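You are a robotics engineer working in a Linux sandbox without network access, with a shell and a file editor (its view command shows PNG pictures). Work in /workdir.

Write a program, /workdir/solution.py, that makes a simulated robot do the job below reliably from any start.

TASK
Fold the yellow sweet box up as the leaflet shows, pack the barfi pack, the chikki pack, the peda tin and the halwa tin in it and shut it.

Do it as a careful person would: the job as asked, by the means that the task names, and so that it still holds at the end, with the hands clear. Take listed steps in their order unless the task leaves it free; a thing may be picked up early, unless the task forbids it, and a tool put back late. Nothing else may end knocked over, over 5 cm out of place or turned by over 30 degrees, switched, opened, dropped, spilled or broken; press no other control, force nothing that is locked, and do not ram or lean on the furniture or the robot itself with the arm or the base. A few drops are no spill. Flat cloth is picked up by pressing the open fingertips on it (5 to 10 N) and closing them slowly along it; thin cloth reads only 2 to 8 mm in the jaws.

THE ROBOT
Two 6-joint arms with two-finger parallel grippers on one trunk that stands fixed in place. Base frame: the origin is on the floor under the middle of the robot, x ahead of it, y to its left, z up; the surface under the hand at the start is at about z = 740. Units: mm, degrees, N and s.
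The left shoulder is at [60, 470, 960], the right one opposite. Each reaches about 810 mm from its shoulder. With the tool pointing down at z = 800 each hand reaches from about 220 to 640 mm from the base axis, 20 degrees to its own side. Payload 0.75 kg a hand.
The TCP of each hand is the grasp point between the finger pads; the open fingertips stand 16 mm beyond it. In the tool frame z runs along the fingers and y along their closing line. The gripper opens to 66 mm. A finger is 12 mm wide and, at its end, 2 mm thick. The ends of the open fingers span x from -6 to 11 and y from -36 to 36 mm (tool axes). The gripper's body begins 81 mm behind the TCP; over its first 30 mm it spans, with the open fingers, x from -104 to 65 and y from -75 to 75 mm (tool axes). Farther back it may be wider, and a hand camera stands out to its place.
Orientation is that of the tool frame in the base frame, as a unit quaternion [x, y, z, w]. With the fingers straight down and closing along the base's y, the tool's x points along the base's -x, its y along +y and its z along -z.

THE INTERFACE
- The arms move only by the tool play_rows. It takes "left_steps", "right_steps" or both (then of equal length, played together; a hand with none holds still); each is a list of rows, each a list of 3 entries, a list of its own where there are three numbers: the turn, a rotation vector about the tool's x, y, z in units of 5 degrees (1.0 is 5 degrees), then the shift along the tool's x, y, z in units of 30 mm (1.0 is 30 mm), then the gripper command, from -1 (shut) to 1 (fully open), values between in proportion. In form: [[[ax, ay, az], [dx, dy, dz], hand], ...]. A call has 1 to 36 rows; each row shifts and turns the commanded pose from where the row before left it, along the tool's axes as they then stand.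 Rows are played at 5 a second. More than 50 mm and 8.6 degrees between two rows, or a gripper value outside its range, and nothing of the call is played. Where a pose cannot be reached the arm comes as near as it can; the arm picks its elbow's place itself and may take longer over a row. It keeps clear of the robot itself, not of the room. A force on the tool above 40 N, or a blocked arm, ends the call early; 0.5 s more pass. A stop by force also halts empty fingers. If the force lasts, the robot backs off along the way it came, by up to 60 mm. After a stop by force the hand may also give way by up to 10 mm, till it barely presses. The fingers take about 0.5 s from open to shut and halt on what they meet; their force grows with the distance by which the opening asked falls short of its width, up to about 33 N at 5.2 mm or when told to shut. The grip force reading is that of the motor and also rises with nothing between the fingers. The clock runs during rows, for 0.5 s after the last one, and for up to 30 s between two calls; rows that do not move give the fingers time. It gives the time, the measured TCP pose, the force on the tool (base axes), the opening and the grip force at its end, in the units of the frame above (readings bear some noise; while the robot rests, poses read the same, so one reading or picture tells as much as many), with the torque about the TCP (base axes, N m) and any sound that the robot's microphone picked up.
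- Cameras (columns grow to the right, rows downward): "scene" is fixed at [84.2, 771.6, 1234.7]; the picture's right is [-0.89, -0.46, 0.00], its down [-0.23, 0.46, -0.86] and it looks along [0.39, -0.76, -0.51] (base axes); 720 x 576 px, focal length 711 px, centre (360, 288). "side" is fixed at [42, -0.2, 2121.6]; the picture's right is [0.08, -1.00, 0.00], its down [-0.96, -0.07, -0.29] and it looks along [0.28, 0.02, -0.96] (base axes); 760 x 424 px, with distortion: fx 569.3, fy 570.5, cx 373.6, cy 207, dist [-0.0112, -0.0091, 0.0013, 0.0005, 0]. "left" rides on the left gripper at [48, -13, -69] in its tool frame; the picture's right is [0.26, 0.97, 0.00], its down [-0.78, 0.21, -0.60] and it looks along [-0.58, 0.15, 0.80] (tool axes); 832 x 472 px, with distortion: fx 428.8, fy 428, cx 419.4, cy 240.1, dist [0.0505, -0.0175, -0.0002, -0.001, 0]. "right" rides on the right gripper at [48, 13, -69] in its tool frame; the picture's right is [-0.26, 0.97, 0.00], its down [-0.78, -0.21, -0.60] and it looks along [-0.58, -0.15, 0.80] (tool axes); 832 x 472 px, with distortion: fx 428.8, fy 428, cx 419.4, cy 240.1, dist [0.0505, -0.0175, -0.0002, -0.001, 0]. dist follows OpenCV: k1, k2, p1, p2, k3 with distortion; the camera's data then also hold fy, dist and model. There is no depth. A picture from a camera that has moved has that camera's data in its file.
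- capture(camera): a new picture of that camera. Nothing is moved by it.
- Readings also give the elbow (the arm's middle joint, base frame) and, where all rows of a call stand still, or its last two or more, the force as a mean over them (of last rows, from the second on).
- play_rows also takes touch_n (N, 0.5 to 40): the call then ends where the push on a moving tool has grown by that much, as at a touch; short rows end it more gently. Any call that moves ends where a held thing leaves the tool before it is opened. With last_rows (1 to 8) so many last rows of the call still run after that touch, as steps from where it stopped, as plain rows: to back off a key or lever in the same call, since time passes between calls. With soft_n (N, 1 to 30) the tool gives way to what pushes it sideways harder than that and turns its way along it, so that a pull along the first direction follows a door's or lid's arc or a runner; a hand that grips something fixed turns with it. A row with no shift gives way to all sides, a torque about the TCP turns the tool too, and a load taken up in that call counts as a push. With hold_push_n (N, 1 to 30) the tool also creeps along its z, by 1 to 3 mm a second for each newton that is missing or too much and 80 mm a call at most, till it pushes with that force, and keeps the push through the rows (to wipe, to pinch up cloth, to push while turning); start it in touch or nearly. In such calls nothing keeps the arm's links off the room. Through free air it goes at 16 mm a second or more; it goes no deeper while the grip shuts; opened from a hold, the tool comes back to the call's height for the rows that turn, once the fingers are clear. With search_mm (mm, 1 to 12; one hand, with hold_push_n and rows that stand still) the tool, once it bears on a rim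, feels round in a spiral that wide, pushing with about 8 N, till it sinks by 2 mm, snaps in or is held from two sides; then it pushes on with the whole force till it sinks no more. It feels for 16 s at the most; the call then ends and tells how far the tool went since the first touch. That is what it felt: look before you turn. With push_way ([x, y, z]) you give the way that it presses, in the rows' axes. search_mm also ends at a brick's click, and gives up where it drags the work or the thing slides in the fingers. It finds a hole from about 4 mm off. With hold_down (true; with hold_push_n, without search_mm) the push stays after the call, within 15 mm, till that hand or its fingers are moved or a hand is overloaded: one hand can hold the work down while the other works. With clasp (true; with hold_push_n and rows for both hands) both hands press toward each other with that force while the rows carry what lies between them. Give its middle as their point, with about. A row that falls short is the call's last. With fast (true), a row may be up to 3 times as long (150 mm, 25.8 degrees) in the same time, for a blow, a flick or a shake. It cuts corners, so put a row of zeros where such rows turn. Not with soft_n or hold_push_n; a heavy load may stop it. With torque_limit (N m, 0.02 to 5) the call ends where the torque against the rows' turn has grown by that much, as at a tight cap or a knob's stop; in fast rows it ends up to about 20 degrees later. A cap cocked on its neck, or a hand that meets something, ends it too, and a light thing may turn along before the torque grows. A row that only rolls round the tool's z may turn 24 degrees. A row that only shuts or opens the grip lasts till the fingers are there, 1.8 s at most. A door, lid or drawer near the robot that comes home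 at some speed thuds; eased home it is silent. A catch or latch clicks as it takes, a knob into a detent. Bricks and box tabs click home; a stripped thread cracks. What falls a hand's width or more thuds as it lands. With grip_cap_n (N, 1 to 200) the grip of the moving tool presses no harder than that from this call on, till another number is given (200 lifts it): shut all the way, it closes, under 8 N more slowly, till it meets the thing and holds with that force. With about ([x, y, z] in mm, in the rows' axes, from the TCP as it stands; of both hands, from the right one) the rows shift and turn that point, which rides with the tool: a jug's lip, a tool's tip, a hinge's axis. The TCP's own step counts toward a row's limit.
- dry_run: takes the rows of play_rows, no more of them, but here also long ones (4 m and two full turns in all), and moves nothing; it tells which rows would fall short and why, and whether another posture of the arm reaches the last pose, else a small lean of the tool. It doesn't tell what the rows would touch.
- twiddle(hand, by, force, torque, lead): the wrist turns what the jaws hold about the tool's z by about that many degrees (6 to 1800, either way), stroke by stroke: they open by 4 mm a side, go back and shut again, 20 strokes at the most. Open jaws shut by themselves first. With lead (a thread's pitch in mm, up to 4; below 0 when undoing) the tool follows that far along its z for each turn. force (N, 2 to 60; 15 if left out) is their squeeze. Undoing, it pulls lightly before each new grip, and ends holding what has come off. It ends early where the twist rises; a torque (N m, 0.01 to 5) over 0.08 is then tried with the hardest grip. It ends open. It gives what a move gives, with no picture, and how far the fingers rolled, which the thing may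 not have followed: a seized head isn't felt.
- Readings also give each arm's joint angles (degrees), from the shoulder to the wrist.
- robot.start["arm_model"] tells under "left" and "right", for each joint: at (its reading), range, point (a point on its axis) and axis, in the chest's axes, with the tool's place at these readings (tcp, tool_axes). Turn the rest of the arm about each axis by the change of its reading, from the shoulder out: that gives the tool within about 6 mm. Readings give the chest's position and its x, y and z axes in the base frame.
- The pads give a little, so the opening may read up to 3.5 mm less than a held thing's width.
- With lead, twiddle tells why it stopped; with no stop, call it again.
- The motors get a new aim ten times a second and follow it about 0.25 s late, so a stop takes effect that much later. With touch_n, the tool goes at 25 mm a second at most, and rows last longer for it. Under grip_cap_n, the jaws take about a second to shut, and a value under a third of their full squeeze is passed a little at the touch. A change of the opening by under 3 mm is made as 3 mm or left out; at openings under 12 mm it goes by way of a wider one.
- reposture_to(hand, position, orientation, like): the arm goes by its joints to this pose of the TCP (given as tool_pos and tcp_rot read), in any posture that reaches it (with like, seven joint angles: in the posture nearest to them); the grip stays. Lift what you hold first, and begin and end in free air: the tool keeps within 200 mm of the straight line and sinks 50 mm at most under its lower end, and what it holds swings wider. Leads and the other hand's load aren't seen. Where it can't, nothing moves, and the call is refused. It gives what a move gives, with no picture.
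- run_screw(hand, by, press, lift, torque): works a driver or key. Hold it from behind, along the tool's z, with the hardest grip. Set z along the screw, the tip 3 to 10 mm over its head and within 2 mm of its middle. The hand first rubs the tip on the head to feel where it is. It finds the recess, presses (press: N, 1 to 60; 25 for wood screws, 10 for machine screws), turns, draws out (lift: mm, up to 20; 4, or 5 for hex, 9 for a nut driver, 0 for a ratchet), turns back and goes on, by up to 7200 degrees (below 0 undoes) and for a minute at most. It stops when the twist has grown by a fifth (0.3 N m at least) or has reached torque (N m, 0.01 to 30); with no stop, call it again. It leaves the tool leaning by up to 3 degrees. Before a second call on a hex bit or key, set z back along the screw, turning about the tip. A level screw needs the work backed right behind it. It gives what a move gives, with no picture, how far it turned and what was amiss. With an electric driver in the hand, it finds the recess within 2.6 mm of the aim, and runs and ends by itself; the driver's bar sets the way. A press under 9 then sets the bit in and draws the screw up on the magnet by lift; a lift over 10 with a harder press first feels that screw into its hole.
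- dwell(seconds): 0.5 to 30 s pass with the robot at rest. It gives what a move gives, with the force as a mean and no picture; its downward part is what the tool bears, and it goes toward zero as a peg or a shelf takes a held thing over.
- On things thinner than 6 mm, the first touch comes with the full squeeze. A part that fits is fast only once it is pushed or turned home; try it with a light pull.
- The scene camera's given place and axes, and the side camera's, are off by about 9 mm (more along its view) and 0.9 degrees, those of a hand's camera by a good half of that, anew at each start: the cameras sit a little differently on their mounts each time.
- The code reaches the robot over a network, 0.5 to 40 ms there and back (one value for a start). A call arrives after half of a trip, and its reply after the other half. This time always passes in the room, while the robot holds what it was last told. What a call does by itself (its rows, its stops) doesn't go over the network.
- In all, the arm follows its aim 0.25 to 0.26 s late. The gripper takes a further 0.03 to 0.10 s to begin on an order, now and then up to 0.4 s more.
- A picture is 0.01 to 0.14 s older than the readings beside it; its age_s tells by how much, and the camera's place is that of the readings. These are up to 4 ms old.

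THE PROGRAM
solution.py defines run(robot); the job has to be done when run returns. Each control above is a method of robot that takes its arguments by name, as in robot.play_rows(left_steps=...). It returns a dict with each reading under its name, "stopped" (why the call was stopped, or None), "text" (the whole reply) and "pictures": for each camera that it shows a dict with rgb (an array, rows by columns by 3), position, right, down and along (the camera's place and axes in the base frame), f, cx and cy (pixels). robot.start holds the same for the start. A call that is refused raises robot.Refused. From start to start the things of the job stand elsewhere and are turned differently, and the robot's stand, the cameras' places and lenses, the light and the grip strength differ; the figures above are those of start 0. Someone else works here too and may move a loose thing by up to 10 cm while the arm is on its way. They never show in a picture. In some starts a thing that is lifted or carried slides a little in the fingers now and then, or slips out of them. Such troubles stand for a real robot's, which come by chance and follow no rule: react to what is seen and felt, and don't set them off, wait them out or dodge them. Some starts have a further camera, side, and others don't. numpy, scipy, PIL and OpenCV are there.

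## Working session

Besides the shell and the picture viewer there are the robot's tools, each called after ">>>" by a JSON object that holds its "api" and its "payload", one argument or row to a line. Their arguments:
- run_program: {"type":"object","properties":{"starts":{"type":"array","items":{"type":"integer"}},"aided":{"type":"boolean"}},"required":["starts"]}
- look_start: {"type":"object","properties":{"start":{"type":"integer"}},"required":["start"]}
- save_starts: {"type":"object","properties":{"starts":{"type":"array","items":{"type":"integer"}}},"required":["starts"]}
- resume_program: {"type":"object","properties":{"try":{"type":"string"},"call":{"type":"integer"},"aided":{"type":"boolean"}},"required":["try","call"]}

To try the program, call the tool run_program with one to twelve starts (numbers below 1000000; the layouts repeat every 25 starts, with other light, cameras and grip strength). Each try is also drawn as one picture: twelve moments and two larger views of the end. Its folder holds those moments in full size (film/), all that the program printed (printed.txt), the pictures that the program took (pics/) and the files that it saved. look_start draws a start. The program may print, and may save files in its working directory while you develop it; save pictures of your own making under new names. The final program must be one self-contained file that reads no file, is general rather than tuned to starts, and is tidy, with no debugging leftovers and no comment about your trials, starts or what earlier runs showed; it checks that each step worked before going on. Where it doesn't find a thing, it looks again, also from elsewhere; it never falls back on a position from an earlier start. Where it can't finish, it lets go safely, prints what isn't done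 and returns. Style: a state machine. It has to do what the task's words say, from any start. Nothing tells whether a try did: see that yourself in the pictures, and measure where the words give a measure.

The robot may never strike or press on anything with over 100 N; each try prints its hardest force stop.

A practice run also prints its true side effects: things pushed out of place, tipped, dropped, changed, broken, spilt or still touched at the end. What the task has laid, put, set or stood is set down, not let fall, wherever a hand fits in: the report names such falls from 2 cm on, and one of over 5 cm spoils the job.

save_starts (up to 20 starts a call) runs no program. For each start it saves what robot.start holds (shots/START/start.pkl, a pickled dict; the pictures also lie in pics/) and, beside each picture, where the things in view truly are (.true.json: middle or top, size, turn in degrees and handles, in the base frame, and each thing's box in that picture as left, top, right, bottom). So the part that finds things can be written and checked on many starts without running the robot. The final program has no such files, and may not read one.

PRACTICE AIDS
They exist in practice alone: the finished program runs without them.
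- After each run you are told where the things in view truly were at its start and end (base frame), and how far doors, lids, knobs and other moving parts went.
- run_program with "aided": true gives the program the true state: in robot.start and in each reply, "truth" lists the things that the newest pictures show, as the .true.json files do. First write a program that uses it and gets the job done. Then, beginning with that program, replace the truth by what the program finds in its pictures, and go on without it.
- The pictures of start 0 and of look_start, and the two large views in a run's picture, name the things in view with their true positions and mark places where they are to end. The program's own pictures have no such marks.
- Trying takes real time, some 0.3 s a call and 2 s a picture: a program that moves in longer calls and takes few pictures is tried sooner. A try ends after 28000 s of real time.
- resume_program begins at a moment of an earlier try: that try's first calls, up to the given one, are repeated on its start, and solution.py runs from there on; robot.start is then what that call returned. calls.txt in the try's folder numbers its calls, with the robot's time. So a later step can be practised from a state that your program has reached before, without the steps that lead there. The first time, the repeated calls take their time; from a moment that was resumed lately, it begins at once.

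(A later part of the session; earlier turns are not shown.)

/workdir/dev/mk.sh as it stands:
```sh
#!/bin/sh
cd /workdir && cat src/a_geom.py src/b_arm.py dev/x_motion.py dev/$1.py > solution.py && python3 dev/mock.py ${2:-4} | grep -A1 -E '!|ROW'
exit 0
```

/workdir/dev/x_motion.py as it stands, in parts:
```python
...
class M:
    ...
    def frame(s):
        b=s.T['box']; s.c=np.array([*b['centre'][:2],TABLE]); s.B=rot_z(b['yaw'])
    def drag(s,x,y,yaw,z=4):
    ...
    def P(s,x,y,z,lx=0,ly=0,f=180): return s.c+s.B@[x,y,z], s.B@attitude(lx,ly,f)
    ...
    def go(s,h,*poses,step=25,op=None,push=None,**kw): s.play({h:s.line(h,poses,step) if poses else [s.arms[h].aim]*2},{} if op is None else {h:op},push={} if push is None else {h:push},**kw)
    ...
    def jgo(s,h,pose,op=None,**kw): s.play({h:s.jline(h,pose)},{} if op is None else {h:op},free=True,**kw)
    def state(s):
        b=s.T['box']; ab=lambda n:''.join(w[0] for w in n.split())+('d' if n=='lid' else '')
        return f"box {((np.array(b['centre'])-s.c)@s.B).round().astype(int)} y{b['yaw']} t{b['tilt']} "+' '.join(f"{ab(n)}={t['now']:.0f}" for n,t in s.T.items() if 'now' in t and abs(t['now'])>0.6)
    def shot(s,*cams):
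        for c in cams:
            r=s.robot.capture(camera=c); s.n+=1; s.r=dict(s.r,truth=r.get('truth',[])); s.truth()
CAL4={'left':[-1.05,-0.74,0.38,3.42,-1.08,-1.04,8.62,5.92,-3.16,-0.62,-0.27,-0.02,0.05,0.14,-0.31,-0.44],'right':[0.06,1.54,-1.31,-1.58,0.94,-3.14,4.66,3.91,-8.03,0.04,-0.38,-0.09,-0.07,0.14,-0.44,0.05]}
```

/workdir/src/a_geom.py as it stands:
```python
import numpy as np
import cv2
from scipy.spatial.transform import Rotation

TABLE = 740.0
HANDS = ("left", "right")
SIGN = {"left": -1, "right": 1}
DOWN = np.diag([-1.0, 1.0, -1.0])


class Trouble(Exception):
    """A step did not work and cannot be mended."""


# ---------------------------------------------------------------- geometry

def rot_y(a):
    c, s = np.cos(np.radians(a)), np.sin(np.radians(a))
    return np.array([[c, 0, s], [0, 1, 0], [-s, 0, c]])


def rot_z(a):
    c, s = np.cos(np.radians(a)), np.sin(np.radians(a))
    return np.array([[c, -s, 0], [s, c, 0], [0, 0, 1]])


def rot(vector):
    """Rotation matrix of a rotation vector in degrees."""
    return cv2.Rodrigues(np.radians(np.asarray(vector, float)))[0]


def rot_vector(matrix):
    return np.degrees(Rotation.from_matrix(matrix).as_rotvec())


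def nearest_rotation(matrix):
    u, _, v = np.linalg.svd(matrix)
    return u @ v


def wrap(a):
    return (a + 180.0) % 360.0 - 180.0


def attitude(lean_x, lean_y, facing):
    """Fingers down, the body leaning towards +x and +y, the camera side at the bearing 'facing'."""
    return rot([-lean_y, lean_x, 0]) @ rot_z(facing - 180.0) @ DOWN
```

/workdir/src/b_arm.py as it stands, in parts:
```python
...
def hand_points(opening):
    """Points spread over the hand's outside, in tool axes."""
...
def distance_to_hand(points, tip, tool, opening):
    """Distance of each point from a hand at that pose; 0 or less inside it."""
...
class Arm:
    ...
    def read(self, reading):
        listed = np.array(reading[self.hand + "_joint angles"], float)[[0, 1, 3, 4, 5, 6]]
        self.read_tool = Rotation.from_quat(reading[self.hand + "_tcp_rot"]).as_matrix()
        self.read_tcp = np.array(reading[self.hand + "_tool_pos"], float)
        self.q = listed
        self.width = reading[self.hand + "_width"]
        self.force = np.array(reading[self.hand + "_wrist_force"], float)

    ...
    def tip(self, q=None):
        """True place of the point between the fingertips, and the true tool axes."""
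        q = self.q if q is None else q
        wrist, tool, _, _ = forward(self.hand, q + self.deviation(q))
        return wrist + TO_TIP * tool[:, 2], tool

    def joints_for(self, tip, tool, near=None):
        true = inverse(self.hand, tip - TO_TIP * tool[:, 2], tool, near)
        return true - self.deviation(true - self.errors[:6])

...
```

>>> {"api": "run_program", "payload": {
  "starts": [4],
  "aided": true
}}

```text
start 4: the program ran to its end; ended at 50 s after 44 calls; force stops 0; side effects: sweet box is still touched; picture: runs/014_start4/film.png
truly, at the start (base frame, mm): yellow sweet box middle [381.0, -28.0, 741.0], turned 13.0 degrees; barfi pack middle [377.0, -422.0, 751.0], turned -134.0 degrees; yellow sweet box inside top [381.0, -26.0, 743.0], turned 13.0 degrees; chikki pack middle [495.0, -452.0, 750.0], turned -146.0 degrees; peda tin middle [536.0, 279.0, 751.0], turned -115.0 degrees; halwa tin middle [580.0, 379.0, 751.0], turned -88.0 degrees; yellow sweet box lid middle [338.0, 157.0, 741.0], turned to -0.0 degrees (shut 90.0, open 0.0); yellow sweet box back wall middle [359.0, 67.0, 741.0], turned to -0.0 degrees (shut 90.0, open 0.0); yellow sweet box left lid wing middle [243.0, 137.0, 741.0], turned to 0.0 degrees (shut 90.0, open 0.0); yellow sweet box left front ear middle [300.0, -147.0, 741.0], turned to -0.0 degrees (shut 90.0, open 0.0); yellow sweet box left back ear middle [255.0, 42.0, 741.0], turned to 0.0 degrees (shut 90.0, open 0.0); yellow sweet box lid flap middle [318.0, 242.0, 741.0], turned to 0.0 degrees (shut 90.0, open 0.0); yellow sweet box front wall middle [404.0, -122.0, 741.0], turned to -0.0 degrees (shut 90.0, open 0.0); yellow sweet box right lid wing middle [431.0, 182.0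, 741.0], turned to 0.0 degrees (shut 90.0, open 0.0); yellow sweet box wall top middle [410.0, -150.0, 741.0], turned to -0.0 degrees (shut 90.0, open 0.0); yellow sweet box inner wall middle [417.0, -178.0, 741.0], turned to -0.0 degrees (shut 90.0, open 0.0)
truly, at the end (base frame, mm): yellow sweet box middle [380.0, -24.0, 741.0], turned 14.0 degrees; barfi pack middle [377.0, -422.0, 751.0], turned -134.0 degrees; yellow sweet box inside top [380.0, -22.0, 743.0], turned 14.0 degrees; chikki pack middle [495.0, -452.0, 750.0], turned -146.0 degrees; peda tin middle [536.0, 279.0, 751.0], turned -115.0 degrees; halwa tin middle [580.0, 379.0, 751.0], turned -88.0 degrees; yellow sweet box inner wall middle [416.0, -173.0, 750.0], turned to 1.3 degrees (shut 90.0, open 0.0); yellow sweet box wall top middle [410.0, -147.0, 743.0], turned to 13.4 degrees (shut 90.0, open 0.0); yellow sweet box front wall middle [403.0, -119.0, 742.0], turned to 0.6 degrees (shut 90.0, open 0.0); yellow sweet box left side middle [276.0, -49.0, 742.0], turned to 0.1 degrees (shut 90.0, open 0.0); yellow sweet box back wall middle [357.0, 70.0, 741.0], turned to 0.0 degrees (shut 90.0, open 0.0); yellow sweet box right side middle [484.0, 1.0, 741.0], turned to 0.0 degrees (shut 90.0, open 0.0); yellow sweet box left front ear middle [299.0, -144.0, 742.0], turned to 0.0 degrees (shut 90.0, open 0.0); yellow sweet box right front ear middle [507.0, -93.0, 742.0], turned to 0.0 degrees (shut 90.0, open 0.0); yellow sweet box left back ear middle [253.0, 45.0, 742.0], turned to 0.0 degrees (shut 90.0, open 0.0); yellow sweet box right back ear middle [461.0, 95.0, 742.0], turned to 0.0 degrees (shut 90.0, open 0.0)
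truly, parts that move: yellow sweet box lid turns from 90 (shut) to 0 (open) degrees: -0 at the start, -0 to -0 on the way, -0 at the end; yellow sweet box back wall turns from 90 (shut) to 0 (open) degrees: -0 at the start, -0 to -0 on the way, 0 at the end; yellow sweet box left lid wing turns from 90 (shut) to 0 (open) degrees: 0 at the start, 0 to 0 on the way, 0 at the end; yellow sweet box left front ear turns from 90 (shut) to 0 (open) degrees: -0 at the start, -0 to -0 on the way, 0 at the end; yellow sweet box left back ear turns from 90 (shut) to 0 (open) degrees: 0 at the start, 0 to 0 on the way, 0 at the end; yellow sweet box lid flap turns from 90 (shut) to 0 (open) degrees: 0 at the start, 0 to 0 on the way, 0 at the end; yellow sweet box front wall turns from 90 (shut) to 0 (open) degrees: -0 at the start, -0 to 10 on the way, 0.6 at the end; yellow sweet box right lid wing turns from 90 (shut) to 0 (open) degrees: 0 at the start, 0 to 0 on the way, 0 at the end
3] edge -177.0 0.2 dz -3.5 [0.1, -0.0, -0.0] [-3 -5 -2]
edge f [  -1.8 -177.1   -1.8] edge -177.0 1.1 dz -2.9 [0.6, -0.0, -0.0] [-4 -5 -4]
arc2 f [  -1.4 -177.2   -0.3] edge -177.0 2.6 dz -2.8 [1.4, 0.0, -0.0] [ 0 -3 -5]
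arc4 f [  -1.9 -177.4    2.9] edge -176.8 6.3 dz -3.4 [2.7, 0.9, 0.6] [ 0 -3 -6]
arc4 f [  -2.  -177.6    3.3] edge -176.8 6.7 dz -3.4 [2.8, 1.0, 0.7] [ 0 -3 -6]
arc6 f [  -1.8 -177.3    7.2] edge -176.5 10.0 dz -2.8 [3.8, 1.9, 1.5] [ 1 -3 -6]
arc8 f [  -2.2 -176.4    9.6] edge -176.1 13.0 dz -3.4 [4.8, 2.6, 2.1] [-1 -4 -6]
arc10 f [  -1.7 -176.2   13.9] edge -175.5 16.7 dz -2.8 [6.0, 3.5, 2.9] [ 0 -4 -6]
arc13 f [  -1.7 -174.7   20.6] edge -174.0 23.5 dz -2.9 [8.1, 5.3, 4.6] [ 2 -2 -6]
arc16 f [  -2.  -173.1   25.7] edge -172.6 28.3 dz -2.6 [10.0, 6.2, 5.4] [ 1 -3 -7]
arc20 f [  -2.1 -168.2   33.7] edge -177.0 0.6 dz 33.1 [0.3, 0.0, 0.0] [ 1  0 -5]
--- -8 0 14
down f [   0.8 -182.5   -2.2] edge -177.0 0.6 dz -2.7 [0.3, 0.0, 0.0] [-5 -2  3]
table f [   0.7 -182.6   -3.3] edge -177.0 0.6 dz -3.9 [0.3, 0.0, 0.0] [ 5  2 11]
edge f [  -1.1 -177.    -2.2] edge -177.0 1.1 dz -3.3 [0.6, 0.0, 0.0] [ -3 -13  -2]
edge f [  -0.  -176.7   -1.8] edge -177.0 1.5 dz -3.3 [0.8, 0.0, 0.0] [ -5 -13  -3]
arc2 f [  -0.5 -176.5   -1. ] edge -177.0 2.8 dz -3.8 [1.5, 0.0, 0.0] [ 1 -9 -6]
arc4 f [   0.  -176.8    3.7] edge -176.8 7.2 dz -3.5 [3.3, 0.8, 0.4] [ -1 -12  -6]
arc4 f [  -0.  -176.8    4.5] edge -176.7 7.7 dz -3.2 [3.3, 1.1, 0.7] [ -2 -11  -5]
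arc6 f [   0.1 -176.6    8.4] edge -176.2 11.6 dz -3.2 [3.3, 3.3, 2.9] [ -2 -11  -6]
arc8 f [   0.3 -175.3   12.7] edge -175.4 16.0 dz -3.2 [3.6, 5.5, 5.1] [ -1 -10  -5]
arc10 f [   0.  -175.    16.3] edge -174.4 19.9 dz -3.6 [4.1, 7.3, 6.8] [ -3 -11  -4]
arc13 f [   0.5 -172.7   22.6] edge -172.3 25.2 dz -2.6 [4.1, 10.5, 10.0] [ -2 -11  -3]
arc16 f [   0.3 -170.2   28.5] edge -169.7 31.1 dz -2.6 [5.0, 13.3, 12.7] [ -2 -10  -3]
arc20 f [   0.3 -165.5   36.8] edge -165.1 39.5 dz -2.7 [7.2, 17.8, 14.5] [-2 -9 -3]
arc25 f [   0.  -152.5   47.1] edge -152.9 52.0 dz -4.9 [8.4, 34.2, 14.5] [ 0 -4 -2]
--- -25 0 9
down f [  -0.6 -181.3   -0.9] edge -175.8 11.6 dz -12.4 [0.2, 11.9, 0.0] [0 0 4]
table f [  -1.2 -182.1   -2.9] edge -175.8 11.6 dz -14.5 [0.2, 11.9, 0.0] [1 0 8]
edge f [  -2.6 -169.6   -0.2] edge -174.8 16.3 dz -16.5 [1.2, 13.9, 1.3] [-3 -2 -2]
edge f [  -3.5 -165.7    1. ] edge -173.8 20.4 dz -19.4 [2.5, 15.4, 1.9] [ 1 -3 -5]
arc2 f [  -3.5 -165.5    3.4] edge -173.1 23.0 dz -19.7 [3.3, 16.3, 2.4] [ 1 -3 -6]
```

```bash
cd /workdir && cat > dev/e4.py <<'EOF'
def run(robot):
    m=M(robot); m.frame(); P=m.P
    for h in HANDS: m.arms[h].errors=np.array(CAL4[h])
    L,R='left','right'
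    m.drag(360,-90,-3)
    def F(x,z,lx,y=-30,op=66,inner=False):
        p,Rm=P(x,y,z-2.5,lx,-25,270); s=np.sign((Rm[:,1]@m.B)[0])*(-1 if inner else 1); return p-s*op/2*Rm[:,1],Rm
    def A(a,r,lx,op=66,inner=False):
        c,s=np.cos(np.radians(a)),np.sin(np.radians(a)); t=-1.5 if inner else 1.5
        return F(81.6+r*c+t*s,1.5+r*s-t*c,lx,op=op,inner=inner)
    def rep(t):
        a=m.arms[R]; print(t,m.T['right side']['now'],(a.force@m.B).round().astype(int),'err',(a.tip()[0]-a.tip(a.aim)[0])@m.B,m.state())
    m.go(R,F(143,60,8),op=66,free=True,tag=None)
    H=(-15,30,265)
    m.jgo(L,P(10,45,50,*H),tag=None)
    m.go(L,P(10,45,12,*H),free=True,tag=None)
    m.go(L,P(10,45,4,*H),step=4,tag=None)
    m.go(L,push=(0,0,-22),tag='press')
    m.shot('scene')
    m.go(R,F(138,14,8),free=True,tag=None)
    m.go(R,F(138,1,8),step=4,tag=None)
    m.go(R,push=(0,0,-5),tag=None); rep('table')
    N=14
    m.go(R,F(132.6,1,8),push=(-N,0,-5),tag=None); rep('edge')
    for a in (5,10,15,20,30,40,50):
        c,s=np.cos(np.radians(a)),np.sin(np.radians(a))
        m.go(R,A(a,51,8),step=4,push=(-N*c,0,-N*s*.6),tag=None,still=0); rep('arc%d'%a)
    m.go(R,F(145,25,8),step=8,tag=None,push=(0,0,0)); rep('off')
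    m.go(R,F(142,6,8),F(128,6,8),step=8,tag=None); rep('under')
    m.go(R,A(30,44,8),A(50,42,5),A(70,40,0),step=6,tag=None); rep('70')
    m.go(R,A(30,44,0),step=10,tag=None); rep('  rest')
    m.go(R,A(60,42,0),A(90,40,0,50),op=50,step=6,tag=None); rep('90')
    m.go(R,A(45,42,0,50),step=10,tag=None); rep('  rest')
    for a in (110,130,150):
        m.go(R,A(75,42,0,50),A(95,42,0,50),A(a-10,42,0,50),A(a,42,0,50),step=6,tag=None); rep(a)
        m.go(R,A(a-20,42,0,50),A(a-45,42,0,50),step=10,tag=None); rep('  rest')
    m.shot('scene')
    for a in (90,70,50):
        m.go(R,A(a,30,0,50,True),step=6,tag=None); rep('back %d'%a)
        m.go(R,A(a+35,35,0,50,True),step=10,tag=None); rep('  rest')
    m.go(R,A(90,40,0,50),op=50,step=6,tag=None); rep('90')
    m.go(R,A(45,42,0,50),step=10,tag=None); rep('  rest')
EOF
dev/mk.sh e4
```

```text
Traceback (most recent call last):
  File "/workdir/dev/mock.py", line 24, in <module>
    os.chdir('/tmp'); G={}; exec(open('/workdir/solution.py').read(),G); G['MOCK']=True; G['run'](Mock(int(sys.argv[1]),G))
                                                                                         ~~~~~~~~^^^^^^^^^^^^^^^^^^^^^^^^^^
  File "<string>", line 296, in run
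  File "<string>", line 286, in rep
KeyError: 'right side'
```

```bash
cd /workdir && sed -i "s/m.T\['right side'\]\['now'\]/m.T.get('right side',{}).get('now')/" dev/e4.py && dev/mk.sh e4
```

```text
(no output)
```

>>> {"api": "run_program", "payload": {
  "starts": [4],
  "aided": true
}}

```text
start 4: the program ran to its end; ended at 83 s after 45 calls; force stops 0; side effects: sweet box is still touched; picture: runs/015_start4/film.png
truly, at the start (base frame, mm): yellow sweet box middle [381.0, -28.0, 741.0], turned 13.0 degrees; barfi pack middle [377.0, -422.0, 751.0], turned -134.0 degrees; yellow sweet box inside top [381.0, -26.0, 743.0], turned 13.0 degrees; chikki pack middle [495.0, -452.0, 750.0], turned -146.0 degrees; peda tin middle [536.0, 279.0, 751.0], turned -115.0 degrees; halwa tin middle [580.0, 379.0, 751.0], turned -88.0 degrees; yellow sweet box lid middle [338.0, 157.0, 741.0], turned to -0.0 degrees (shut 90.0, open 0.0); yellow sweet box back wall middle [359.0, 67.0, 741.0], turned to -0.0 degrees (shut 90.0, open 0.0); yellow sweet box left lid wing middle [243.0, 137.0, 741.0], turned to 0.0 degrees (shut 90.0, open 0.0); yellow sweet box left front ear middle [300.0, -147.0, 741.0], turned to -0.0 degrees (shut 90.0, open 0.0); yellow sweet box left back ear middle [255.0, 42.0, 741.0], turned to 0.0 degrees (shut 90.0, open 0.0); yellow sweet box lid flap middle [318.0, 242.0, 741.0], turned to 0.0 degrees (shut 90.0, open 0.0); yellow sweet box front wall middle [404.0, -122.0, 741.0], turned to -0.0 degrees (shut 90.0, open 0.0); yellow sweet box right lid wing middle [431.0, 182.0, 741.0], turned to 0.0 degrees (shut 90.0, open 0.0); yellow sweet box wall top middle [410.0, -150.0, 741.0], turned to -0.0 degrees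 (shut 90.0, open 0.0); yellow sweet box inner wall middle [417.0, -178.0, 741.0], turned to -0.0 degrees (shut 90.0, open 0.0)
truly, at the end (base frame, mm): yellow sweet box middle [370.0, -81.0, 741.0], turned 0.0 degrees; barfi pack middle [377.0, -422.0, 751.0], turned -134.0 degrees; yellow sweet box inside top [371.0, -79.0, 743.0], turned 0.0 degrees; chikki pack middle [495.0, -452.0, 750.0], turned -146.0 degrees; peda tin middle [536.0, 279.0, 751.0], turned -115.0 degrees; halwa tin middle [580.0, 379.0, 751.0], turned -88.0 degrees; yellow sweet box back wall middle [371.0, 16.0, 742.0], turned to 0.3 degrees (shut 90.0, open 0.0); yellow sweet box right side middle [478.0, -82.0, 742.0], turned to 0.3 degrees (shut 90.0, open 0.0); yellow sweet box right front ear middle [477.0, -179.0, 742.0], turned to 0.4 degrees (shut 90.0, open 0.0); yellow sweet box right back ear middle [478.0, 15.0, 742.0], turned to 0.4 degrees (shut 90.0, open 0.0); yellow sweet box left back ear middle [264.0, 17.0, 742.0], turned to 0.2 degrees (shut 90.0, open 0.0); yellow sweet box front wall middle [370.0, -178.0, 742.0], turned to 0.7 degrees (shut 90.0, open 0.0); yellow sweet box left side middle [263.0, -80.0, 742.0], turned to 0.1 degrees (shut 90.0, open 0.0); yellow sweet box lid middle [372.0, 108.0, 742.0], turned to -0.3 degrees (shut 90.0, open 0.0); yellow sweet box wall top middle [370.0, -207.0, 742.0], turned to 0.0 degrees (shut 90.0, open 0.0); yellow sweet box inner wall middle [369.0, -236.0, 743.0], turned to 0.0 degrees (shut 90.0, open 0.0)
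truly, parts that move: yellow sweet box lid turns from 90 (shut) to 0 (open) degrees: -0 at the start, -0.4 to 0.1 on the way, -0.3 at the end; yellow sweet box back wall turns from 90 (shut) to 0 (open) degrees: -0 at the start, -0.1 to 0.4 on the way, 0.3 at the end; yellow sweet box left lid wing turns from 90 (shut) to 0 (open) degrees: 0 at the start, 0 to 0.9 on the way, 0.9 at the end; yellow sweet box left front ear turns from 90 (shut) to 0 (open) degrees: -0 at the start, -0 to 0.1 on the way, 0.1 at the end; yellow sweet box left back ear turns from 90 (shut) to 0 (open) degrees: 0 at the start, 0 to 0.2 on the way, 0.2 at the end; yellow sweet box lid flap turns from 90 (shut) to 0 (open) degrees: 0 at the start, 0 to 0 on the way, 0 at the end; yellow sweet box front wall turns from 90 (shut) to 0 (open) degrees: -0 at the start, -0 to 0.7 on the way, 0.7 at the end; yellow sweet box right lid wing turns from 90 (shut) to 0 (open) degrees: 0 at the start, 0 to 0.4 on the way, 0.4 at the end
 [ 8  4 12] box [0 0 1] y13.0 t0 
5 drag l tip [  5.1 138.6   3.9] err [ 5.1  8.5 -0.1] F [-4  8 18] box [17 10  1] y2.0 t0 llw=1
5 drag r tip [ -1.7 -62.1   1.8] err [-1.7 -2.1 -2.2] F [4 6 0] box [17 10  1] y2.0 t0 llw=1
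12 press l tip [ 7.7 45.4  2.7] err [-2.3  0.4 -1.3] F [ 6 -8 23] box [-1  1  1] y2.0 t0 llw=1
table 0.1 [5 2 9] err [2.6 0.9 1.8] box [-1  1  1] y2.0 t0 llw=1
edge 0.1 [17  4 12] err [-1.  -1.1  2.1] box [-1  1  1] y2.0 t0 llw=1
arc5 0.1 [19  4  0] err [-4.3 -3.9 -0.6] box [-3  1  1] y1.0 t0 llw=1
arc10 0.2 [17  5 -3] err [-6.3 -5.6 -5.3] box [-5  1  1] y0.0 t0 llw=1 fw=1
arc15 0.2 [17  4 -4] err [-6.  -6.2 -7.5] box [-6  1  1] y0.0 t0 llw=1 fw=1
arc20 0.0 [7 2 2] err [-17.4  -1.7 -10.1] box [-6  1  1] y0.0 t0 llw=1 fw=1
arc30 0.1 [ 9  6 -5] err [-28.1   4.5 -17.8] box [-6  1  1] y0.0 t0 llw=1 fw=1
arc40 0.1 [10  5 -5] err [-24.9   3.4 -18.3] box [-6  1  1] y0.0 t0 llw=1 fw=1
arc50 0.1 [ 9  5 -5] err [-21.8   1.5 -18.5] box [-6  1  1] y0.0 t0 llw=1 fw=1
off 0.1 [-9 -6  2] err [-0.2  2.2  1.6] box [-6  1  1] y0.0 t0 llw=1 fw=1
under 0.1 [11  5 -4] err [ 1.1 -0.6 -2.3] box [-6  1  1] y0.0 t0 llw=1 fw=1
70 0.3 [ 9  6 -4] err [-0.  -0.  -2.1] box [-6  1  1] y0.0 t0 llw=1 fw=1
  rest 0.3 [-8 -4  3] err [-0.3  2.1  2.3] box [-6  1  1] y0.0 t0 llw=1 fw=1
90 0.3 [ 8  5 -4] err [ 1.  -0.3 -1.8] box [-6  1  1] y0.0 t0 llw=1 fw=1
  rest 0.3 [-8 -4  2] err [-0.   1.5  2.3] box [-6  1  1] y0.0 t0 llw=1 fw=1
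110 0.3 [ 8  5 -4] err [-0.5 -1.  -1.2] box [-6  1  1] y0.0 t0 llw=1 fw=1
  rest 0.3 [-8 -4  2] err [-1.4  4.1  2.3] box [-6  1  1] y0.0 t0 llw=1 fw=1
130 0.3 [ 7  5 -4] err [-0.8 -0.4 -0.6] box [-6  1  1] y0.0 t0 llw=1 fw=1
  rest 0.3 [-6 -4  2] err [0.2 1.1 2.7] box [-6  1  1] y0.0 t0 llw=1 fw=1
150 0.3 [2 1 2] err [ 1.1 -0.6  1.6] box [-6  1  1] y0.0 t0 llw=1 fw=1
  rest 0.3 [-7 -5  2] err [-2.   2.1  1.1] box [-6  1  1] y0.0 t0 llw=1 fw=1
back 90 0.3 [-8 -4  2] err [-2.2  3.2  0.7] box [-6  1  1] y0.0 t0 llw=1 fw=1
  rest 0.3 [ 9  6 -5] err [-2.   1.4 -3.5] box [-6  1  1] y0.0 t0 llw=1 fw=1
back 70 0.3 [-9 -5  2] err [-1.9  2.7  0.5] box [-6  1  1] y0.0 t0 llw=1 fw=1
  rest 0.3 [ 9  5 -5] err [-2.6  0.2 -3.3] box [-6  1  1] y0.0 t0 llw=1 fw=1
back 50 0.3 [-9 -4  1] err [-1.7  2.6  0.3] box [-6  1  1] y0.0 t0 llw=1 fw=1
  rest 0.3 [ 9  5 -5] err [-2.   0.8 -4.3] box [-6  1  1] y0.0 t0 llw=1 fw=1
90 0.3 [ 7  5 -4] err [-1.3 -1.4 -3.3] box [-7  1  1] y0.0 t0 llw=1 fw=1
  rest 0.3 [-3 -2  2] err [-1.5  1.9  0.6] box [-7  1  1] y0.0 t0 llw=1 fw=1
```

```bash
cd /workdir && python3 - <<'EOF'
s=open('dev/e4.py').read()
i=s.index("    m.go(R,F(138,14,8)")
s2=s[:i]+'''    def rep(t):
        a=m.arms[R]; p,Rm=a.tip(); s=np.sign((Rm[:,1]@m.B)[0]); f=(p+s*33*Rm[:,1]-m.c)@m.B
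        print(t,m.T.get('right side',{}).get('now'),'f',f,(a.force@m.B).round().astype(int),'q-aim',a.q-a.aim,m.state()[:22])
    for ly,N in ((-25,14),(-10,10)):
        print('---',ly,N); m.frame()
        def F(x,z,lx,y=-30,op=66,inner=False):
            p,Rm=P(x,y,z-1,lx,ly,270); s=np.sign((Rm[:,1]@m.B)[0])*(-1 if inner else 1); return p-s*op/2*Rm[:,1],Rm
        m.go(R,F(138,14,8),free=True,tag=None)
        m.go(R,F(138,0,8),step=4,tag=None); rep('down')
        m.go(R,push=(0,0,-5),tag=None); rep('table'); m.shot('right')
        m.go(R,F(132.6,0,8),push=(-N,0,-5),tag=None); rep('edge'); m.shot('right')
        m.go(R,push=(-N,0,0),tag=None); rep('edge')
        for a in (4,8,12,16,20,30,40):
            c,s=np.cos(np.radians(a)),np.sin(np.radians(a))
            m.go(R,A(a,51,8),step=4,push=(-N*c,0,min(a*.3,4)-N*s),tag=None,still=0); rep('arc%d'%a)
            if a<10: m.shot('right')
        m.go(R,F(145,25,8),step=8,tag=None,push=(0,0,0)); rep('off')
'''
open('dev/e5.py','w').write(s2)
EOF
dev/mk.sh e5
```

```text
  !limit right 16.71490039441171 86.28230161957515 63.00182801543454
   >> ['']
  !limit right 16.72228852971788 88.57239838830331 59.26157403997828
   >> ['']
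--
  !limit right 16.72254527375436 88.51674976991545 59.03251993811084
   >> ['']
--
  !limit right 16.72240765123202 88.62553353454719 59.00790474510723
   >> ['']
--
  !limit right 16.72228380082155 88.94797421814806 58.93122730126815
   >> ['']
--
  !limit right 16.72217394715955 89.26674122525705 58.844180242411596
   >> ['']
--
  !limit right 16.72207804317546 89.58059074919493 58.74707501037931
   >> ['']
--
  !limit right 16.72199577662037 89.88828842249784 58.64025272532561
   >> ['']
--
  !limit right 16.721845457102283 90.33064590524498 58.457364777451474
  !clear hands 11 table 34
   >> ['']
--
  !limit right 16.72176102965995 91.13431765035484 58.057516750958584
  !clear hands 10 table 34
   >> ['']
--
  !limit right 16.721868953888915 90.8759522672592 59.05539939073404
  !clear hands 12 table 34
   >> ['']
```

>>> {"api": "run_program", "payload": {
  "starts": [4],
  "aided": true
}}

```text
start 4: the program ran to its end; ended at 60 s after 47 calls; force stops 0; side effects: sweet box is still touched; picture: runs/016_start4/film.png
truly, at the start (base frame, mm): yellow sweet box middle [381.0, -28.0, 741.0], turned 13.0 degrees; barfi pack middle [377.0, -422.0, 751.0], turned -134.0 degrees; yellow sweet box inside top [381.0, -26.0, 743.0], turned 13.0 degrees; chikki pack middle [495.0, -452.0, 750.0], turned -146.0 degrees; peda tin middle [536.0, 279.0, 751.0], turned -115.0 degrees; halwa tin middle [580.0, 379.0, 751.0], turned -88.0 degrees; yellow sweet box lid middle [338.0, 157.0, 741.0], turned to -0.0 degrees (shut 90.0, open 0.0); yellow sweet box back wall middle [359.0, 67.0, 741.0], turned to -0.0 degrees (shut 90.0, open 0.0); yellow sweet box left lid wing middle [243.0, 137.0, 741.0], turned to 0.0 degrees (shut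 90.0, open 0.0); yellow sweet box left front ear middle [300.0, -147.0, 741.0], turned to -0.0 degrees (shut 90.0, open 0.0); yellow sweet box left back ear middle [255.0, 42.0, 741.0], turned to 0.0 degrees (shut 90.0, open 0.0); yellow sweet box lid flap middle [318.0, 242.0, 741.0], turned to 0.0 degrees (shut 90.0, open 0.0); yellow sweet box front wall middle [404.0, -122.0, 741.0], turned to -0.0 degrees (shut 90.0, open 0.0); yellow sweet box right lid wing middle [431.0, 182.0, 741.0], turned to 0.0 degrees (shut 90.0, open 0.0); yellow sweet box wall top middle [410.0, -150.0, 741.0], turned to -0.0 degrees (shut 90.0, open 0.0); yellow sweet box inner wall middle [417.0, -178.0, 741.0], turned to -0.0 degrees (shut 90.0, open 0.0)
truly, at the end (base frame, mm): yellow sweet box middle [363.0, -82.0, 741.0], turned -4.0 degrees; barfi pack middle [377.0, -422.0, 751.0], turned -134.0 degrees; yellow sweet box inside top [363.0, -80.0, 743.0], turned -4.0 degrees; chikki pack middle [495.0, -452.0, 750.0], turned -146.0 degrees; peda tin middle [536.0, 279.0, 751.0], turned -115.0 degrees; halwa tin middle [580.0, 379.0, 751.0], turned -88.0 degrees; yellow sweet box back wall middle [369.0, 15.0, 742.0], turned to 0.4 degrees (shut 90.0, open 0.0); yellow sweet box right side middle [470.0, -89.0, 741.0], turned to 0.1 degrees (shut 90.0, open 0.0); yellow sweet box right front ear middle [463.0, -186.0, 742.0], turned to 0.0 degrees (shut 90.0, open 0.0); yellow sweet box right back ear middle [476.0, 8.0, 742.0], turned to 0.2 degrees (shut 90.0, open 0.0); yellow sweet box left back ear middle [262.0, 21.0, 742.0], turned to 0.1 degrees (shut 90.0, open 0.0); yellow sweet box left side middle [256.0, -75.0, 742.0], turned to 0.1 degrees (shut 90.0, open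 0.0); yellow sweet box lid middle [375.0, 107.0, 742.0], turned to -0.4 degrees (shut 90.0, open 0.0); yellow sweet box front wall middle [357.0, -179.0, 742.0], turned to 0.5 degrees (shut 90.0, open 0.0); yellow sweet box wall top middle [355.0, -208.0, 742.0], turned to 0.1 degrees (shut 90.0, open 0.0); yellow sweet box right lid wing middle [471.0, 104.0, 742.0], turned to 0.4 degrees (shut 90.0, open 0.0)
truly, parts that move: yellow sweet box lid turns from 90 (shut) to 0 (open) degrees: -0 at the start, -0.6 to 0.1 on the way, -0.4 at the end; yellow sweet box back wall turns from 90 (shut) to 0 (open) degrees: -0 at the start, -0.1 to 0.5 on the way, 0.4 at the end; yellow sweet box left lid wing turns from 90 (shut) to 0 (open) degrees: 0 at the start, 0 to 0.9 on the way, 0.9 at the end; yellow sweet box left front ear turns from 90 (shut) to 0 (open) degrees: -0 at the start, -0 to 0.1 on the way, 0.1 at the end; yellow sweet box left back ear turns from 90 (shut) to 0 (open) degrees: 0 at the start, 0 to 0.1 on the way, 0.1 at the end; yellow sweet box lid flap turns from 90 (shut) to 0 (open) degrees: 0 at the start, 0 to 0 on the way, 0 at the end; yellow sweet box front wall turns from 90 (shut) to 0 (open) degrees: -0 at the start, -0 to 0.5 on the way, 0.5 at the end; yellow sweet box right lid wing turns from 90 (shut) to 0 (open) degrees: 0 at the start, 0 to 0.4 on the way, 0.4 at the end
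 14
down 0.1 f [138.4 -29.4   0.3] [-7 -5  5] q-aim [-0.  -0.  -0.1  0.2  0.2  0.2] box [-1  0  1] y2.0 t0
table 0.1 f [140.  -29.4   0.2] [ 5  2 12] q-aim [-0.1  0.1 -0.2  0.2 -0.  -0.9] box [-1  1  1] y2.0 t0
edge 0.1 f [131.9 -30.7   0.3] [13  3 11] q-aim [-0.4  0.1 -0.4  0.6  1.2 -1.9] box [-1  1  1] y2.0 t0
edge 0.1 f [130.3 -31.9   0.3] [13  3 -3] q-aim [-0.4  0.  -0.3  0.5  1.6 -0.8] box [-2  1  1] y1.0 t0
arc4 0.1 f [128.  -33.5   0.9] [17  3 -2] q-aim [-0.4  0.1  0.3  0.5  1.4 -0.5] box [-4  1  1] y1.0 t0
arc8 0.4 f [126.7 -34.6   0.7] [16  3 -5] q-aim [-0.5  0.5  0.1  0.6  1.6 -0.6] box [-5  1  1] y0.0 t0
arc12 3.5 f [126.4 -34.7   3.9] [19  4 -5] q-aim [-0.6  0.6  0.   0.6  1.7 -0.6] box [-5  1  1] y0.0 t0
arc16 6.1 f [125.4 -35.4   6. ] [17  4 -6] q-aim [-0.6  0.8 -0.1  0.5  1.9 -0.5] box [-5  0  1] y0.0 t0
arc20 9.6 f [124.8 -35.4   9.8] [18  4 -6] q-aim [-0.6  0.9 -0.3  0.5  2.1 -0.6] box [-6  0  1] y0.0 t0
arc30 13.1 f [120.5 -38.8  13.4] [18  4 -5] q-aim [-0.8  1.   0.3  0.4  1.7 -0.6] box [-9  0  1] y-2.0 t
arc40 0.1 f [ 96.4 -23.1  13.2] [10  6 -6] q-aim [ 1.7  1.6  0.6 -0.1  1.9 -0.2] box [-9  0  1] y-2.0 t
off 0.1 f [143.6 -27.1  23.7] [-9 -5  2] q-aim [ 0.2  0.3 -0.4  0.2  0.3  0.1] box [-9  0  1] y-2.0 t
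--- -10 10
down 0.1 f [137.1 -29.1  -1.2] [-8 -6  3] q-aim [ 0.   0.3 -0.5  0.3  0.6 -0. ] box [0 0 1] y-2.0 t0 l
table 0.1 f [137.8 -28.8  -1.7] [ 6  6 11] q-aim [ 0.1  0.3 -0.4 -0.   0.2 -0.1] box [0 0 1] y-2.0 t0 l
edge 0.1 f [131.6 -29.7  -2.4] [18  8  7] q-aim [-0.1  0.3 -0.4  0.5  0.6 -0.7] box [0 0 1] y-2.0 t0 l
edge 0.2 f [131.  -30.8  -1.5] [15  7 -4] q-aim [-0.2  0.2 -0.4  0.6  1.  -0.5] box [-1  0  1] y-2.0 t
arc4 2.5 f [130.6 -31.    0.4] [15  5 -5] q-aim [-0.2  0.4 -0.4  0.7  0.9 -0.5] box [-1  0  1] y-2.0 t
arc8 5.1 f [129.6 -33.    2.7] [18  8 -3] q-aim [-0.4  0.3  0.2  0.7  0.6 -0.6] box [-2 -1  1] y-3.0 t
arc12 7.7 f [129.2 -33.2   5.5] [17  7 -6] q-aim [-0.4  0.3  0.3  0.8  0.5 -0.8] box [-3 -1  1] y-3.0 t
arc16 10.4 f [128.2 -33.7   7.8] [13  4 -5] q-aim [-0.4  0.5  0.1  0.8  0.7 -0.7] box [-3 -1  1] y-3.0 t
arc20 13.3 f [127.  -34.7  10.1] [16  7 -6] q-aim [-0.5  0.6  0.2  0.8  0.8 -0.6] box [-4 -1  1] y-3.0 t
arc30 0.1 f [105.5 -20.9  14.2] [ 8  7 -4] q-aim [ 1.6  0.9  0.4  1.4  1.2 -0.3] box [-4 -1  1] y-4.0 t
arc40 0.1 f [103.  -24.2  20.5] [ 9  9 -4] q-aim [ 1.2  1.   0.5  1.3  1.1 -0.1] box [-4 -1  1] y-4.0 t
off 0.1 f [143.7 -29.   23.8] [-8 -6  1] q-aim [ 0.2  0.  -0.1  0.   0.1  0.1] box [-4 -1  1] y-4.0 t
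```

```bash
cd /workdir && python3 - <<'EOF'
s=open('dev/e4.py').read()
s=s.replace("m.drag(360,-90,-3)","m.drag(340,-60,-3)").replace("y=-30,op","y=10,op").replace("z-2.5,lx,-25","z-1,lx,-25")
s=s.replace("H=(-15,30,265)","H=(-28,25,240)").replace("P(10,45,","P(-10,15,").replace("F(138,1,8)","F(138,0,8)").replace("F(132.6,1,8)","F(132.6,0,8)")
s=s.replace("push=(-N*c,0,-N*s*.6)","push=(-N*c,0,min(a*.5,6)*c-N*s)").replace("(5,10,15,20,30,40,50)","(4,8,12,16,20,25,30,40,50)")
s=s.replace("    m.go(R,F(145,25,8)","    if m.T.get('right side',{}).get('now',99)<20: return\n    m.go(R,F(145,25,8)")
open('dev/e4.py','w').write(s)
EOF
dev/mk.sh e4 | grep -v '>>'
```

```text
  !limit left 91.9177556614544 17.141920257250177 177.26967309897475
  !limit left 91.71702642785897 16.669499524447247 180.05981790462357
--
  !clear hands 10 table 28
--
  !clear hands 11 table 28
--
  !clear hands 11 table 28
--
  !clear hands 11 table 28
--
  !clear hands 3 table 28
--
  !clear hands 8 table 28
--
  !clear hands 4 table 28
--
  !clear hands 3 table 28
--
  !clear hands 3 table 28
--
  !clear hands 5 table 28
--
  !clear hands 10 table 28
--
  !clear hands 11 table 28
--
  !clear hands 11 table 28
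```

```bash
cd /workdir && cat >> dev/x_motion.py <<'EOF'
def margin(q):
    return min((q[2]-30)*1.0,(q[4]-12)*1.5,(168-abs(q[5]))*1.5,(168-abs(q[3])),(120-q[4])*1.5)
def best(m,h,pts,others,op=0,leans=range(-40,41,8),want=None,extra=None):
    a=m.arms[h]; HP=hand_points(op); res=[]
    O=np.vstack([p+hand_points(o)@R.T for p,R,o in others]) if others else None
    for lx in leans:
      for ly in leans:
        if np.hypot(lx,ly)>46: continue
        for f in range(0,360,15):
            R=m.B@attitude(lx,ly,f); sc=25
            for x in pts:
                p=m.c+m.B@x; q=a.joints_for(p,R); sc=min(sc,margin(q),((p+HP[48:]@R.T)[:,2].min()-TABLE)-10)
            if sc<0: continue
            if O is not None: sc=min(sc,distance_to_hand(O,p,R,op).min())
            res.append((sc-0.05*np.hypot(lx,ly)-0.01*np.abs(q-a.aim).sum(),lx,ly,f))
    res.sort(reverse=True); print('best',h,np.array(res[0])); return res[0][1:]
EOF
python3 - <<'EOF'
s=open('/workdir/dev/e4.py').read()
s=s.replace("H=(-28,25,240)","H=best(m,L,[(-10,15,3)],[(*A(0,51,8),66),(*A(50,51,8),66),(*A(70,40,0),66),(*A(150,42,0,50),50),(*A(110,42,0,50),50)])")
s=s.replace("m.drag(340,-60,-3)","m.drag(340,-60,-3)\n    if 'MOCK' in globals(): m.c[:2]+=(15,10)")
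open('/workdir/dev/e4.py','w').write(s)
EOF
dev/mk.sh e4 | grep -v '>>'; python3 dev/mock.py 4 | grep best
```

```text
  !clear hands 15 table 18
--
  !clear hands 14 table 18
--
  !clear hands 9 table 18
--
  !clear hands 11 table 18
--
  !clear hands 5 table 18
--
  !clear hands 6 table 18
--
  !clear hands 5 table 18
--
  !clear hands 5 table 18
--
  !clear hands 11 table 18
--
  !clear hands 14 table 18
best left [  2.1 -40.   16.  255. ]
```

>>> {"api": "run_program", "payload": {
  "starts": [4],
  "aided": true
}}

```text
start 4: the program ran to its end; ended at 83 s after 47 calls; force stops 0; side effects: sweet box is still touched; picture: runs/017_start4/film.png
truly, at the start (base frame, mm): yellow sweet box middle [381.0, -28.0, 741.0], turned 13.0 degrees; barfi pack middle [377.0, -422.0, 751.0], turned -134.0 degrees; yellow sweet box inside top [381.0, -26.0, 743.0], turned 13.0 degrees; chikki pack middle [495.0, -452.0, 750.0], turned -146.0 degrees; peda tin middle [536.0, 279.0, 751.0], turned -115.0 degrees; halwa tin middle [580.0, 379.0, 751.0], turned -88.0 degrees; yellow sweet box lid middle [338.0, 157.0, 741.0], turned to -0.0 degrees (shut 90.0, open 0.0); yellow sweet box back wall middle [359.0, 67.0, 741.0], turned to -0.0 degrees (shut 90.0, open 0.0); yellow sweet box left lid wing middle [243.0, 137.0, 741.0], turned to 0.0 degrees (shut 90.0, open 0.0); yellow sweet box left front ear middle [300.0, -147.0, 741.0], turned to -0.0 degrees (shut 90.0, open 0.0); yellow sweet box left back ear middle [255.0, 42.0, 741.0], turned to 0.0 degrees (shut 90.0, open 0.0); yellow sweet box lid flap middle [318.0, 242.0, 741.0], turned to 0.0 degrees (shut 90.0, open 0.0); yellow sweet box front wall middle [404.0, -122.0, 741.0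], turned to -0.0 degrees (shut 90.0, open 0.0); yellow sweet box right lid wing middle [431.0, 182.0, 741.0], turned to 0.0 degrees (shut 90.0, open 0.0); yellow sweet box wall top middle [410.0, -150.0, 741.0], turned to -0.0 degrees (shut 90.0, open 0.0); yellow sweet box inner wall middle [417.0, -178.0, 741.0], turned to -0.0 degrees (shut 90.0, open 0.0)
truly, at the end (base frame, mm): yellow sweet box middle [357.0, -53.0, 741.0], turned 2.0 degrees; barfi pack middle [377.0, -422.0, 751.0], turned -134.0 degrees; yellow sweet box inside top [357.0, -52.0, 743.0], turned 2.0 degrees; chikki pack middle [495.0, -452.0, 750.0], turned -146.0 degrees; peda tin middle [536.0, 279.0, 751.0], turned -115.0 degrees; halwa tin middle [580.0, 379.0, 751.0], turned -88.0 degrees; yellow sweet box right side middle [464.0, -49.0, 747.0], turned to 12.2 degrees (shut 90.0, open 0.0); yellow sweet box back wall middle [354.0, 44.0, 742.0], turned to 0.2 degrees (shut 90.0, open 0.0); yellow sweet box left side middle [250.0, -57.0, 742.0], turned to 0.2 degrees (shut 90.0, open 0.0); yellow sweet box right back ear middle [460.0, 47.0, 747.0], turned to 0.1 degrees (shut 90.0, open 0.0); yellow sweet box right front ear middle [467.0, -147.0, 747.0], turned to 0.0 degrees (shut 90.0, open 0.0); yellow sweet box left back ear middle [247.0, 39.0, 742.0], turned to 0.1 degrees (shut 90.0, open 0.0); yellow sweet box front wall middle [361.0, -151.0, 742.0], turned to 0.2 degrees (shut 90.0, open 0.0); yellow sweet box left front ear middle [254.0, -155.0, 742.0], turned to 0.0 degrees (shut 90.0, open 0.0); yellow sweet box wall top middle [362.0, -179.0, 742.0], turned to 0.0 degrees (shut 90.0, open 0.0); yellow sweet box lid middle [350.0, 136.0, 742.0], turned to -0.2 degrees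 (shut 90.0, open 0.0)
truly, parts that move: yellow sweet box lid turns from 90 (shut) to 0 (open) degrees: -0 at the start, -0.2 to 0.1 on the way, -0.2 at the end; yellow sweet box back wall turns from 90 (shut) to 0 (open) degrees: -0 at the start, -0.1 to 0.2 on the way, 0.2 at the end; yellow sweet box left lid wing turns from 90 (shut) to 0 (open) degrees: 0 at the start, 0 to 0.2 on the way, 0.2 at the end; yellow sweet box left front ear turns from 90 (shut) to 0 (open) degrees: -0 at the start, -0 to -0 on the way, 0 at the end; yellow sweet box left back ear turns from 90 (shut) to 0 (open) degrees: 0 at the start, 0 to 0.1 on the way, 0.1 at the end; yellow sweet box lid flap turns from 90 (shut) to 0 (open) degrees: 0 at the start, 0 to 0 on the way, 0 at the end; yellow sweet box front wall turns from 90 (shut) to 0 (open) degrees: -0 at the start, -0 to 0.2 on the way, 0.2 at the end; yellow sweet box right lid wing turns from 90 (shut) to 0 (open) degrees: 0 at the start, 0 to 0.2 on the way, 0.2 at the end
 -2. ] F [ 2 -5 27] box [0 0 1] y4.0 t0 
table 0.1 [ 3  1 12] err [1.8 0.3 1.8] box [0 0 1] y4.0 t0 
edge 0.1 [12  1 13] err [ 0.1 -1.7  1.8] box [0 0 1] y4.0 t0 
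arc4 0.1 [21  8 -1] err [-2.  -2.7 -1.3] box [-1  0  1] y4.0 t0 
arc8 0.3 [19  6 -3] err [-3.  -3.4 -3.8] box [-2 -1  1] y4.0 t0 
arc12 4.4 [21  7 -5] err [-2.4 -4.  -3.3] box [-3 -1  1] y4.0 t0 rs=4
arc16 9.5 [22  8 -4] err [-2.7 -4.3 -2.5] box [-3 -1  1] y4.0 t0 rs=10
arc20 10.9 [20  9 -6] err [-1.9 -4.8 -5.1] box [-3 -1  1] y3.0 t0 rs=11
arc25 13.8 [19  7 -5] err [-1.7 -4.9 -7. ] box [-4 -1  1] y3.0 t0 rs=14
arc30 16.7 [22  8 -5] err [-1.1 -5.8 -8.1] box [-5 -2  1] y3.0 t0 rs=17
arc40 24.2 [18  7 -3] err [ 0.1 -8.1 -9. ] box [-6 -2  1] y2.0 t0 rs=24
arc50 33.0 [19  9  0] err [ 2.3 -8.9 -9.3] box [-7 -2  1] y2.0 t0 rs=33
off 10.4 [-11  -7   2] err [-0.5  1.   0.2] box [-7 -2  1] y2.0 t0 rs=10
under 10.4 [13  7 -4] err [ 2.7 -2.8 -3.8] box [-7 -2  1] y2.0 t0 rs=10
  !clear hands 15 table 18
70 12.3 [ 9  7 -5] err [-0.2 -1.8 -3.2] box [-7 -2  1] y2.0 t0 rs=12
  rest 12.3 [-9 -6  4] err [ 0.4 -0.6 -0.7] box [-7 -2  1] y2.0 t0 rs=12
  !clear hands 14 table 18
90 12.2 [10  6 -4] err [ 0.2 -2.6 -3.6] box [-7 -2  1] y2.0 t0 rs=12
  rest 12.2 [-8 -6  1] err [-1.3  1.3 -0.2] box [-7 -2  1] y2.0 t0 rs=12
  !clear hands 9 table 18
110 12.2 [ 8  7 -5] err [ 0.5 -2.4 -3.4] box [-7 -2  1] y2.0 t0 rs=12
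  !clear hands 11 table 18
  rest 12.2 [-8 -5  1] err [-0.7 -0.3  0.8] box [-7 -2  1] y2.0 t0 rs=12
  !clear hands 5 table 18
130 12.2 [ 8  7 -4] err [ 0.8 -2.5 -2.4] box [-7 -2  1] y2.0 t0 rs=12
  !clear hands 6 table 18
  rest 12.2 [-7 -5  2] err [-1.5 -0.6 -1.2] box [-7 -2  1] y2.0 t0 rs=12
  !clear hands 5 table 18
150 12.2 [3 3 1] err [ 0.4 -2.2 -4.7] box [-7 -2  1] y2.0 t0 rs=12
  !clear hands 5 table 18
  rest 12.2 [-7 -5  0] err [ 0.3 -0.2 -0.4] box [-7 -2  1] y2.0 t0 rs=12
  !clear hands 11 table 18
back 90 12.2 [-9 -5  1] err [-0.4  0.6 -1.5] box [-7 -1  1] y2.0 t0 rs=12
  rest 12.2 [10  7 -4] err [-0.9 -2.3 -4.2] box [-7 -1  1] y2.0 t0 rs=12
back 70 12.2 [-9 -7  3] err [-1.  -0.1 -1.1] box [-7 -1  1] y2.0 t0 rs=12
  rest 12.2 [10  8 -5] err [-1.2 -1.1 -6.1] box [-7 -1  1] y2.0 t0 rs=12
back 50 12.2 [-10  -6   3] err [-0.9 -0.5 -1.6] box [-7 -1  1] y2.0 t0 rs=12
  rest 12.2 [12  8 -5] err [-0.6 -2.3 -6.5] box [-7 -1  1] y2.0 t0 rs=12
  !clear hands 14 table 18
90 12.2 [ 9  8 -4] err [ 0.1 -2.1 -4. ] box [-7 -1  1] y2.0 t0 rs=12
  rest 12.2 [-9 -6  3] err [-1.  -0.1 -0.6] box [-7 -1  1] y2.0 t0 rs=12
```

```bash
cd /workdir && ls v | head -50; python3 - <<'EOF'
import cv2
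im=cv2.imread('/workdir/shots/0/pics/000_scene.png')
cv2.imwrite('/workdir/v/a.png',cv2.resize(im[20:320,40:350],None,fx=4,fy=4,interpolation=cv2.INTER_CUBIC))
EOF
```

```text
a.png
b.png
m0.png
m1.png
m2.png
side.png
```

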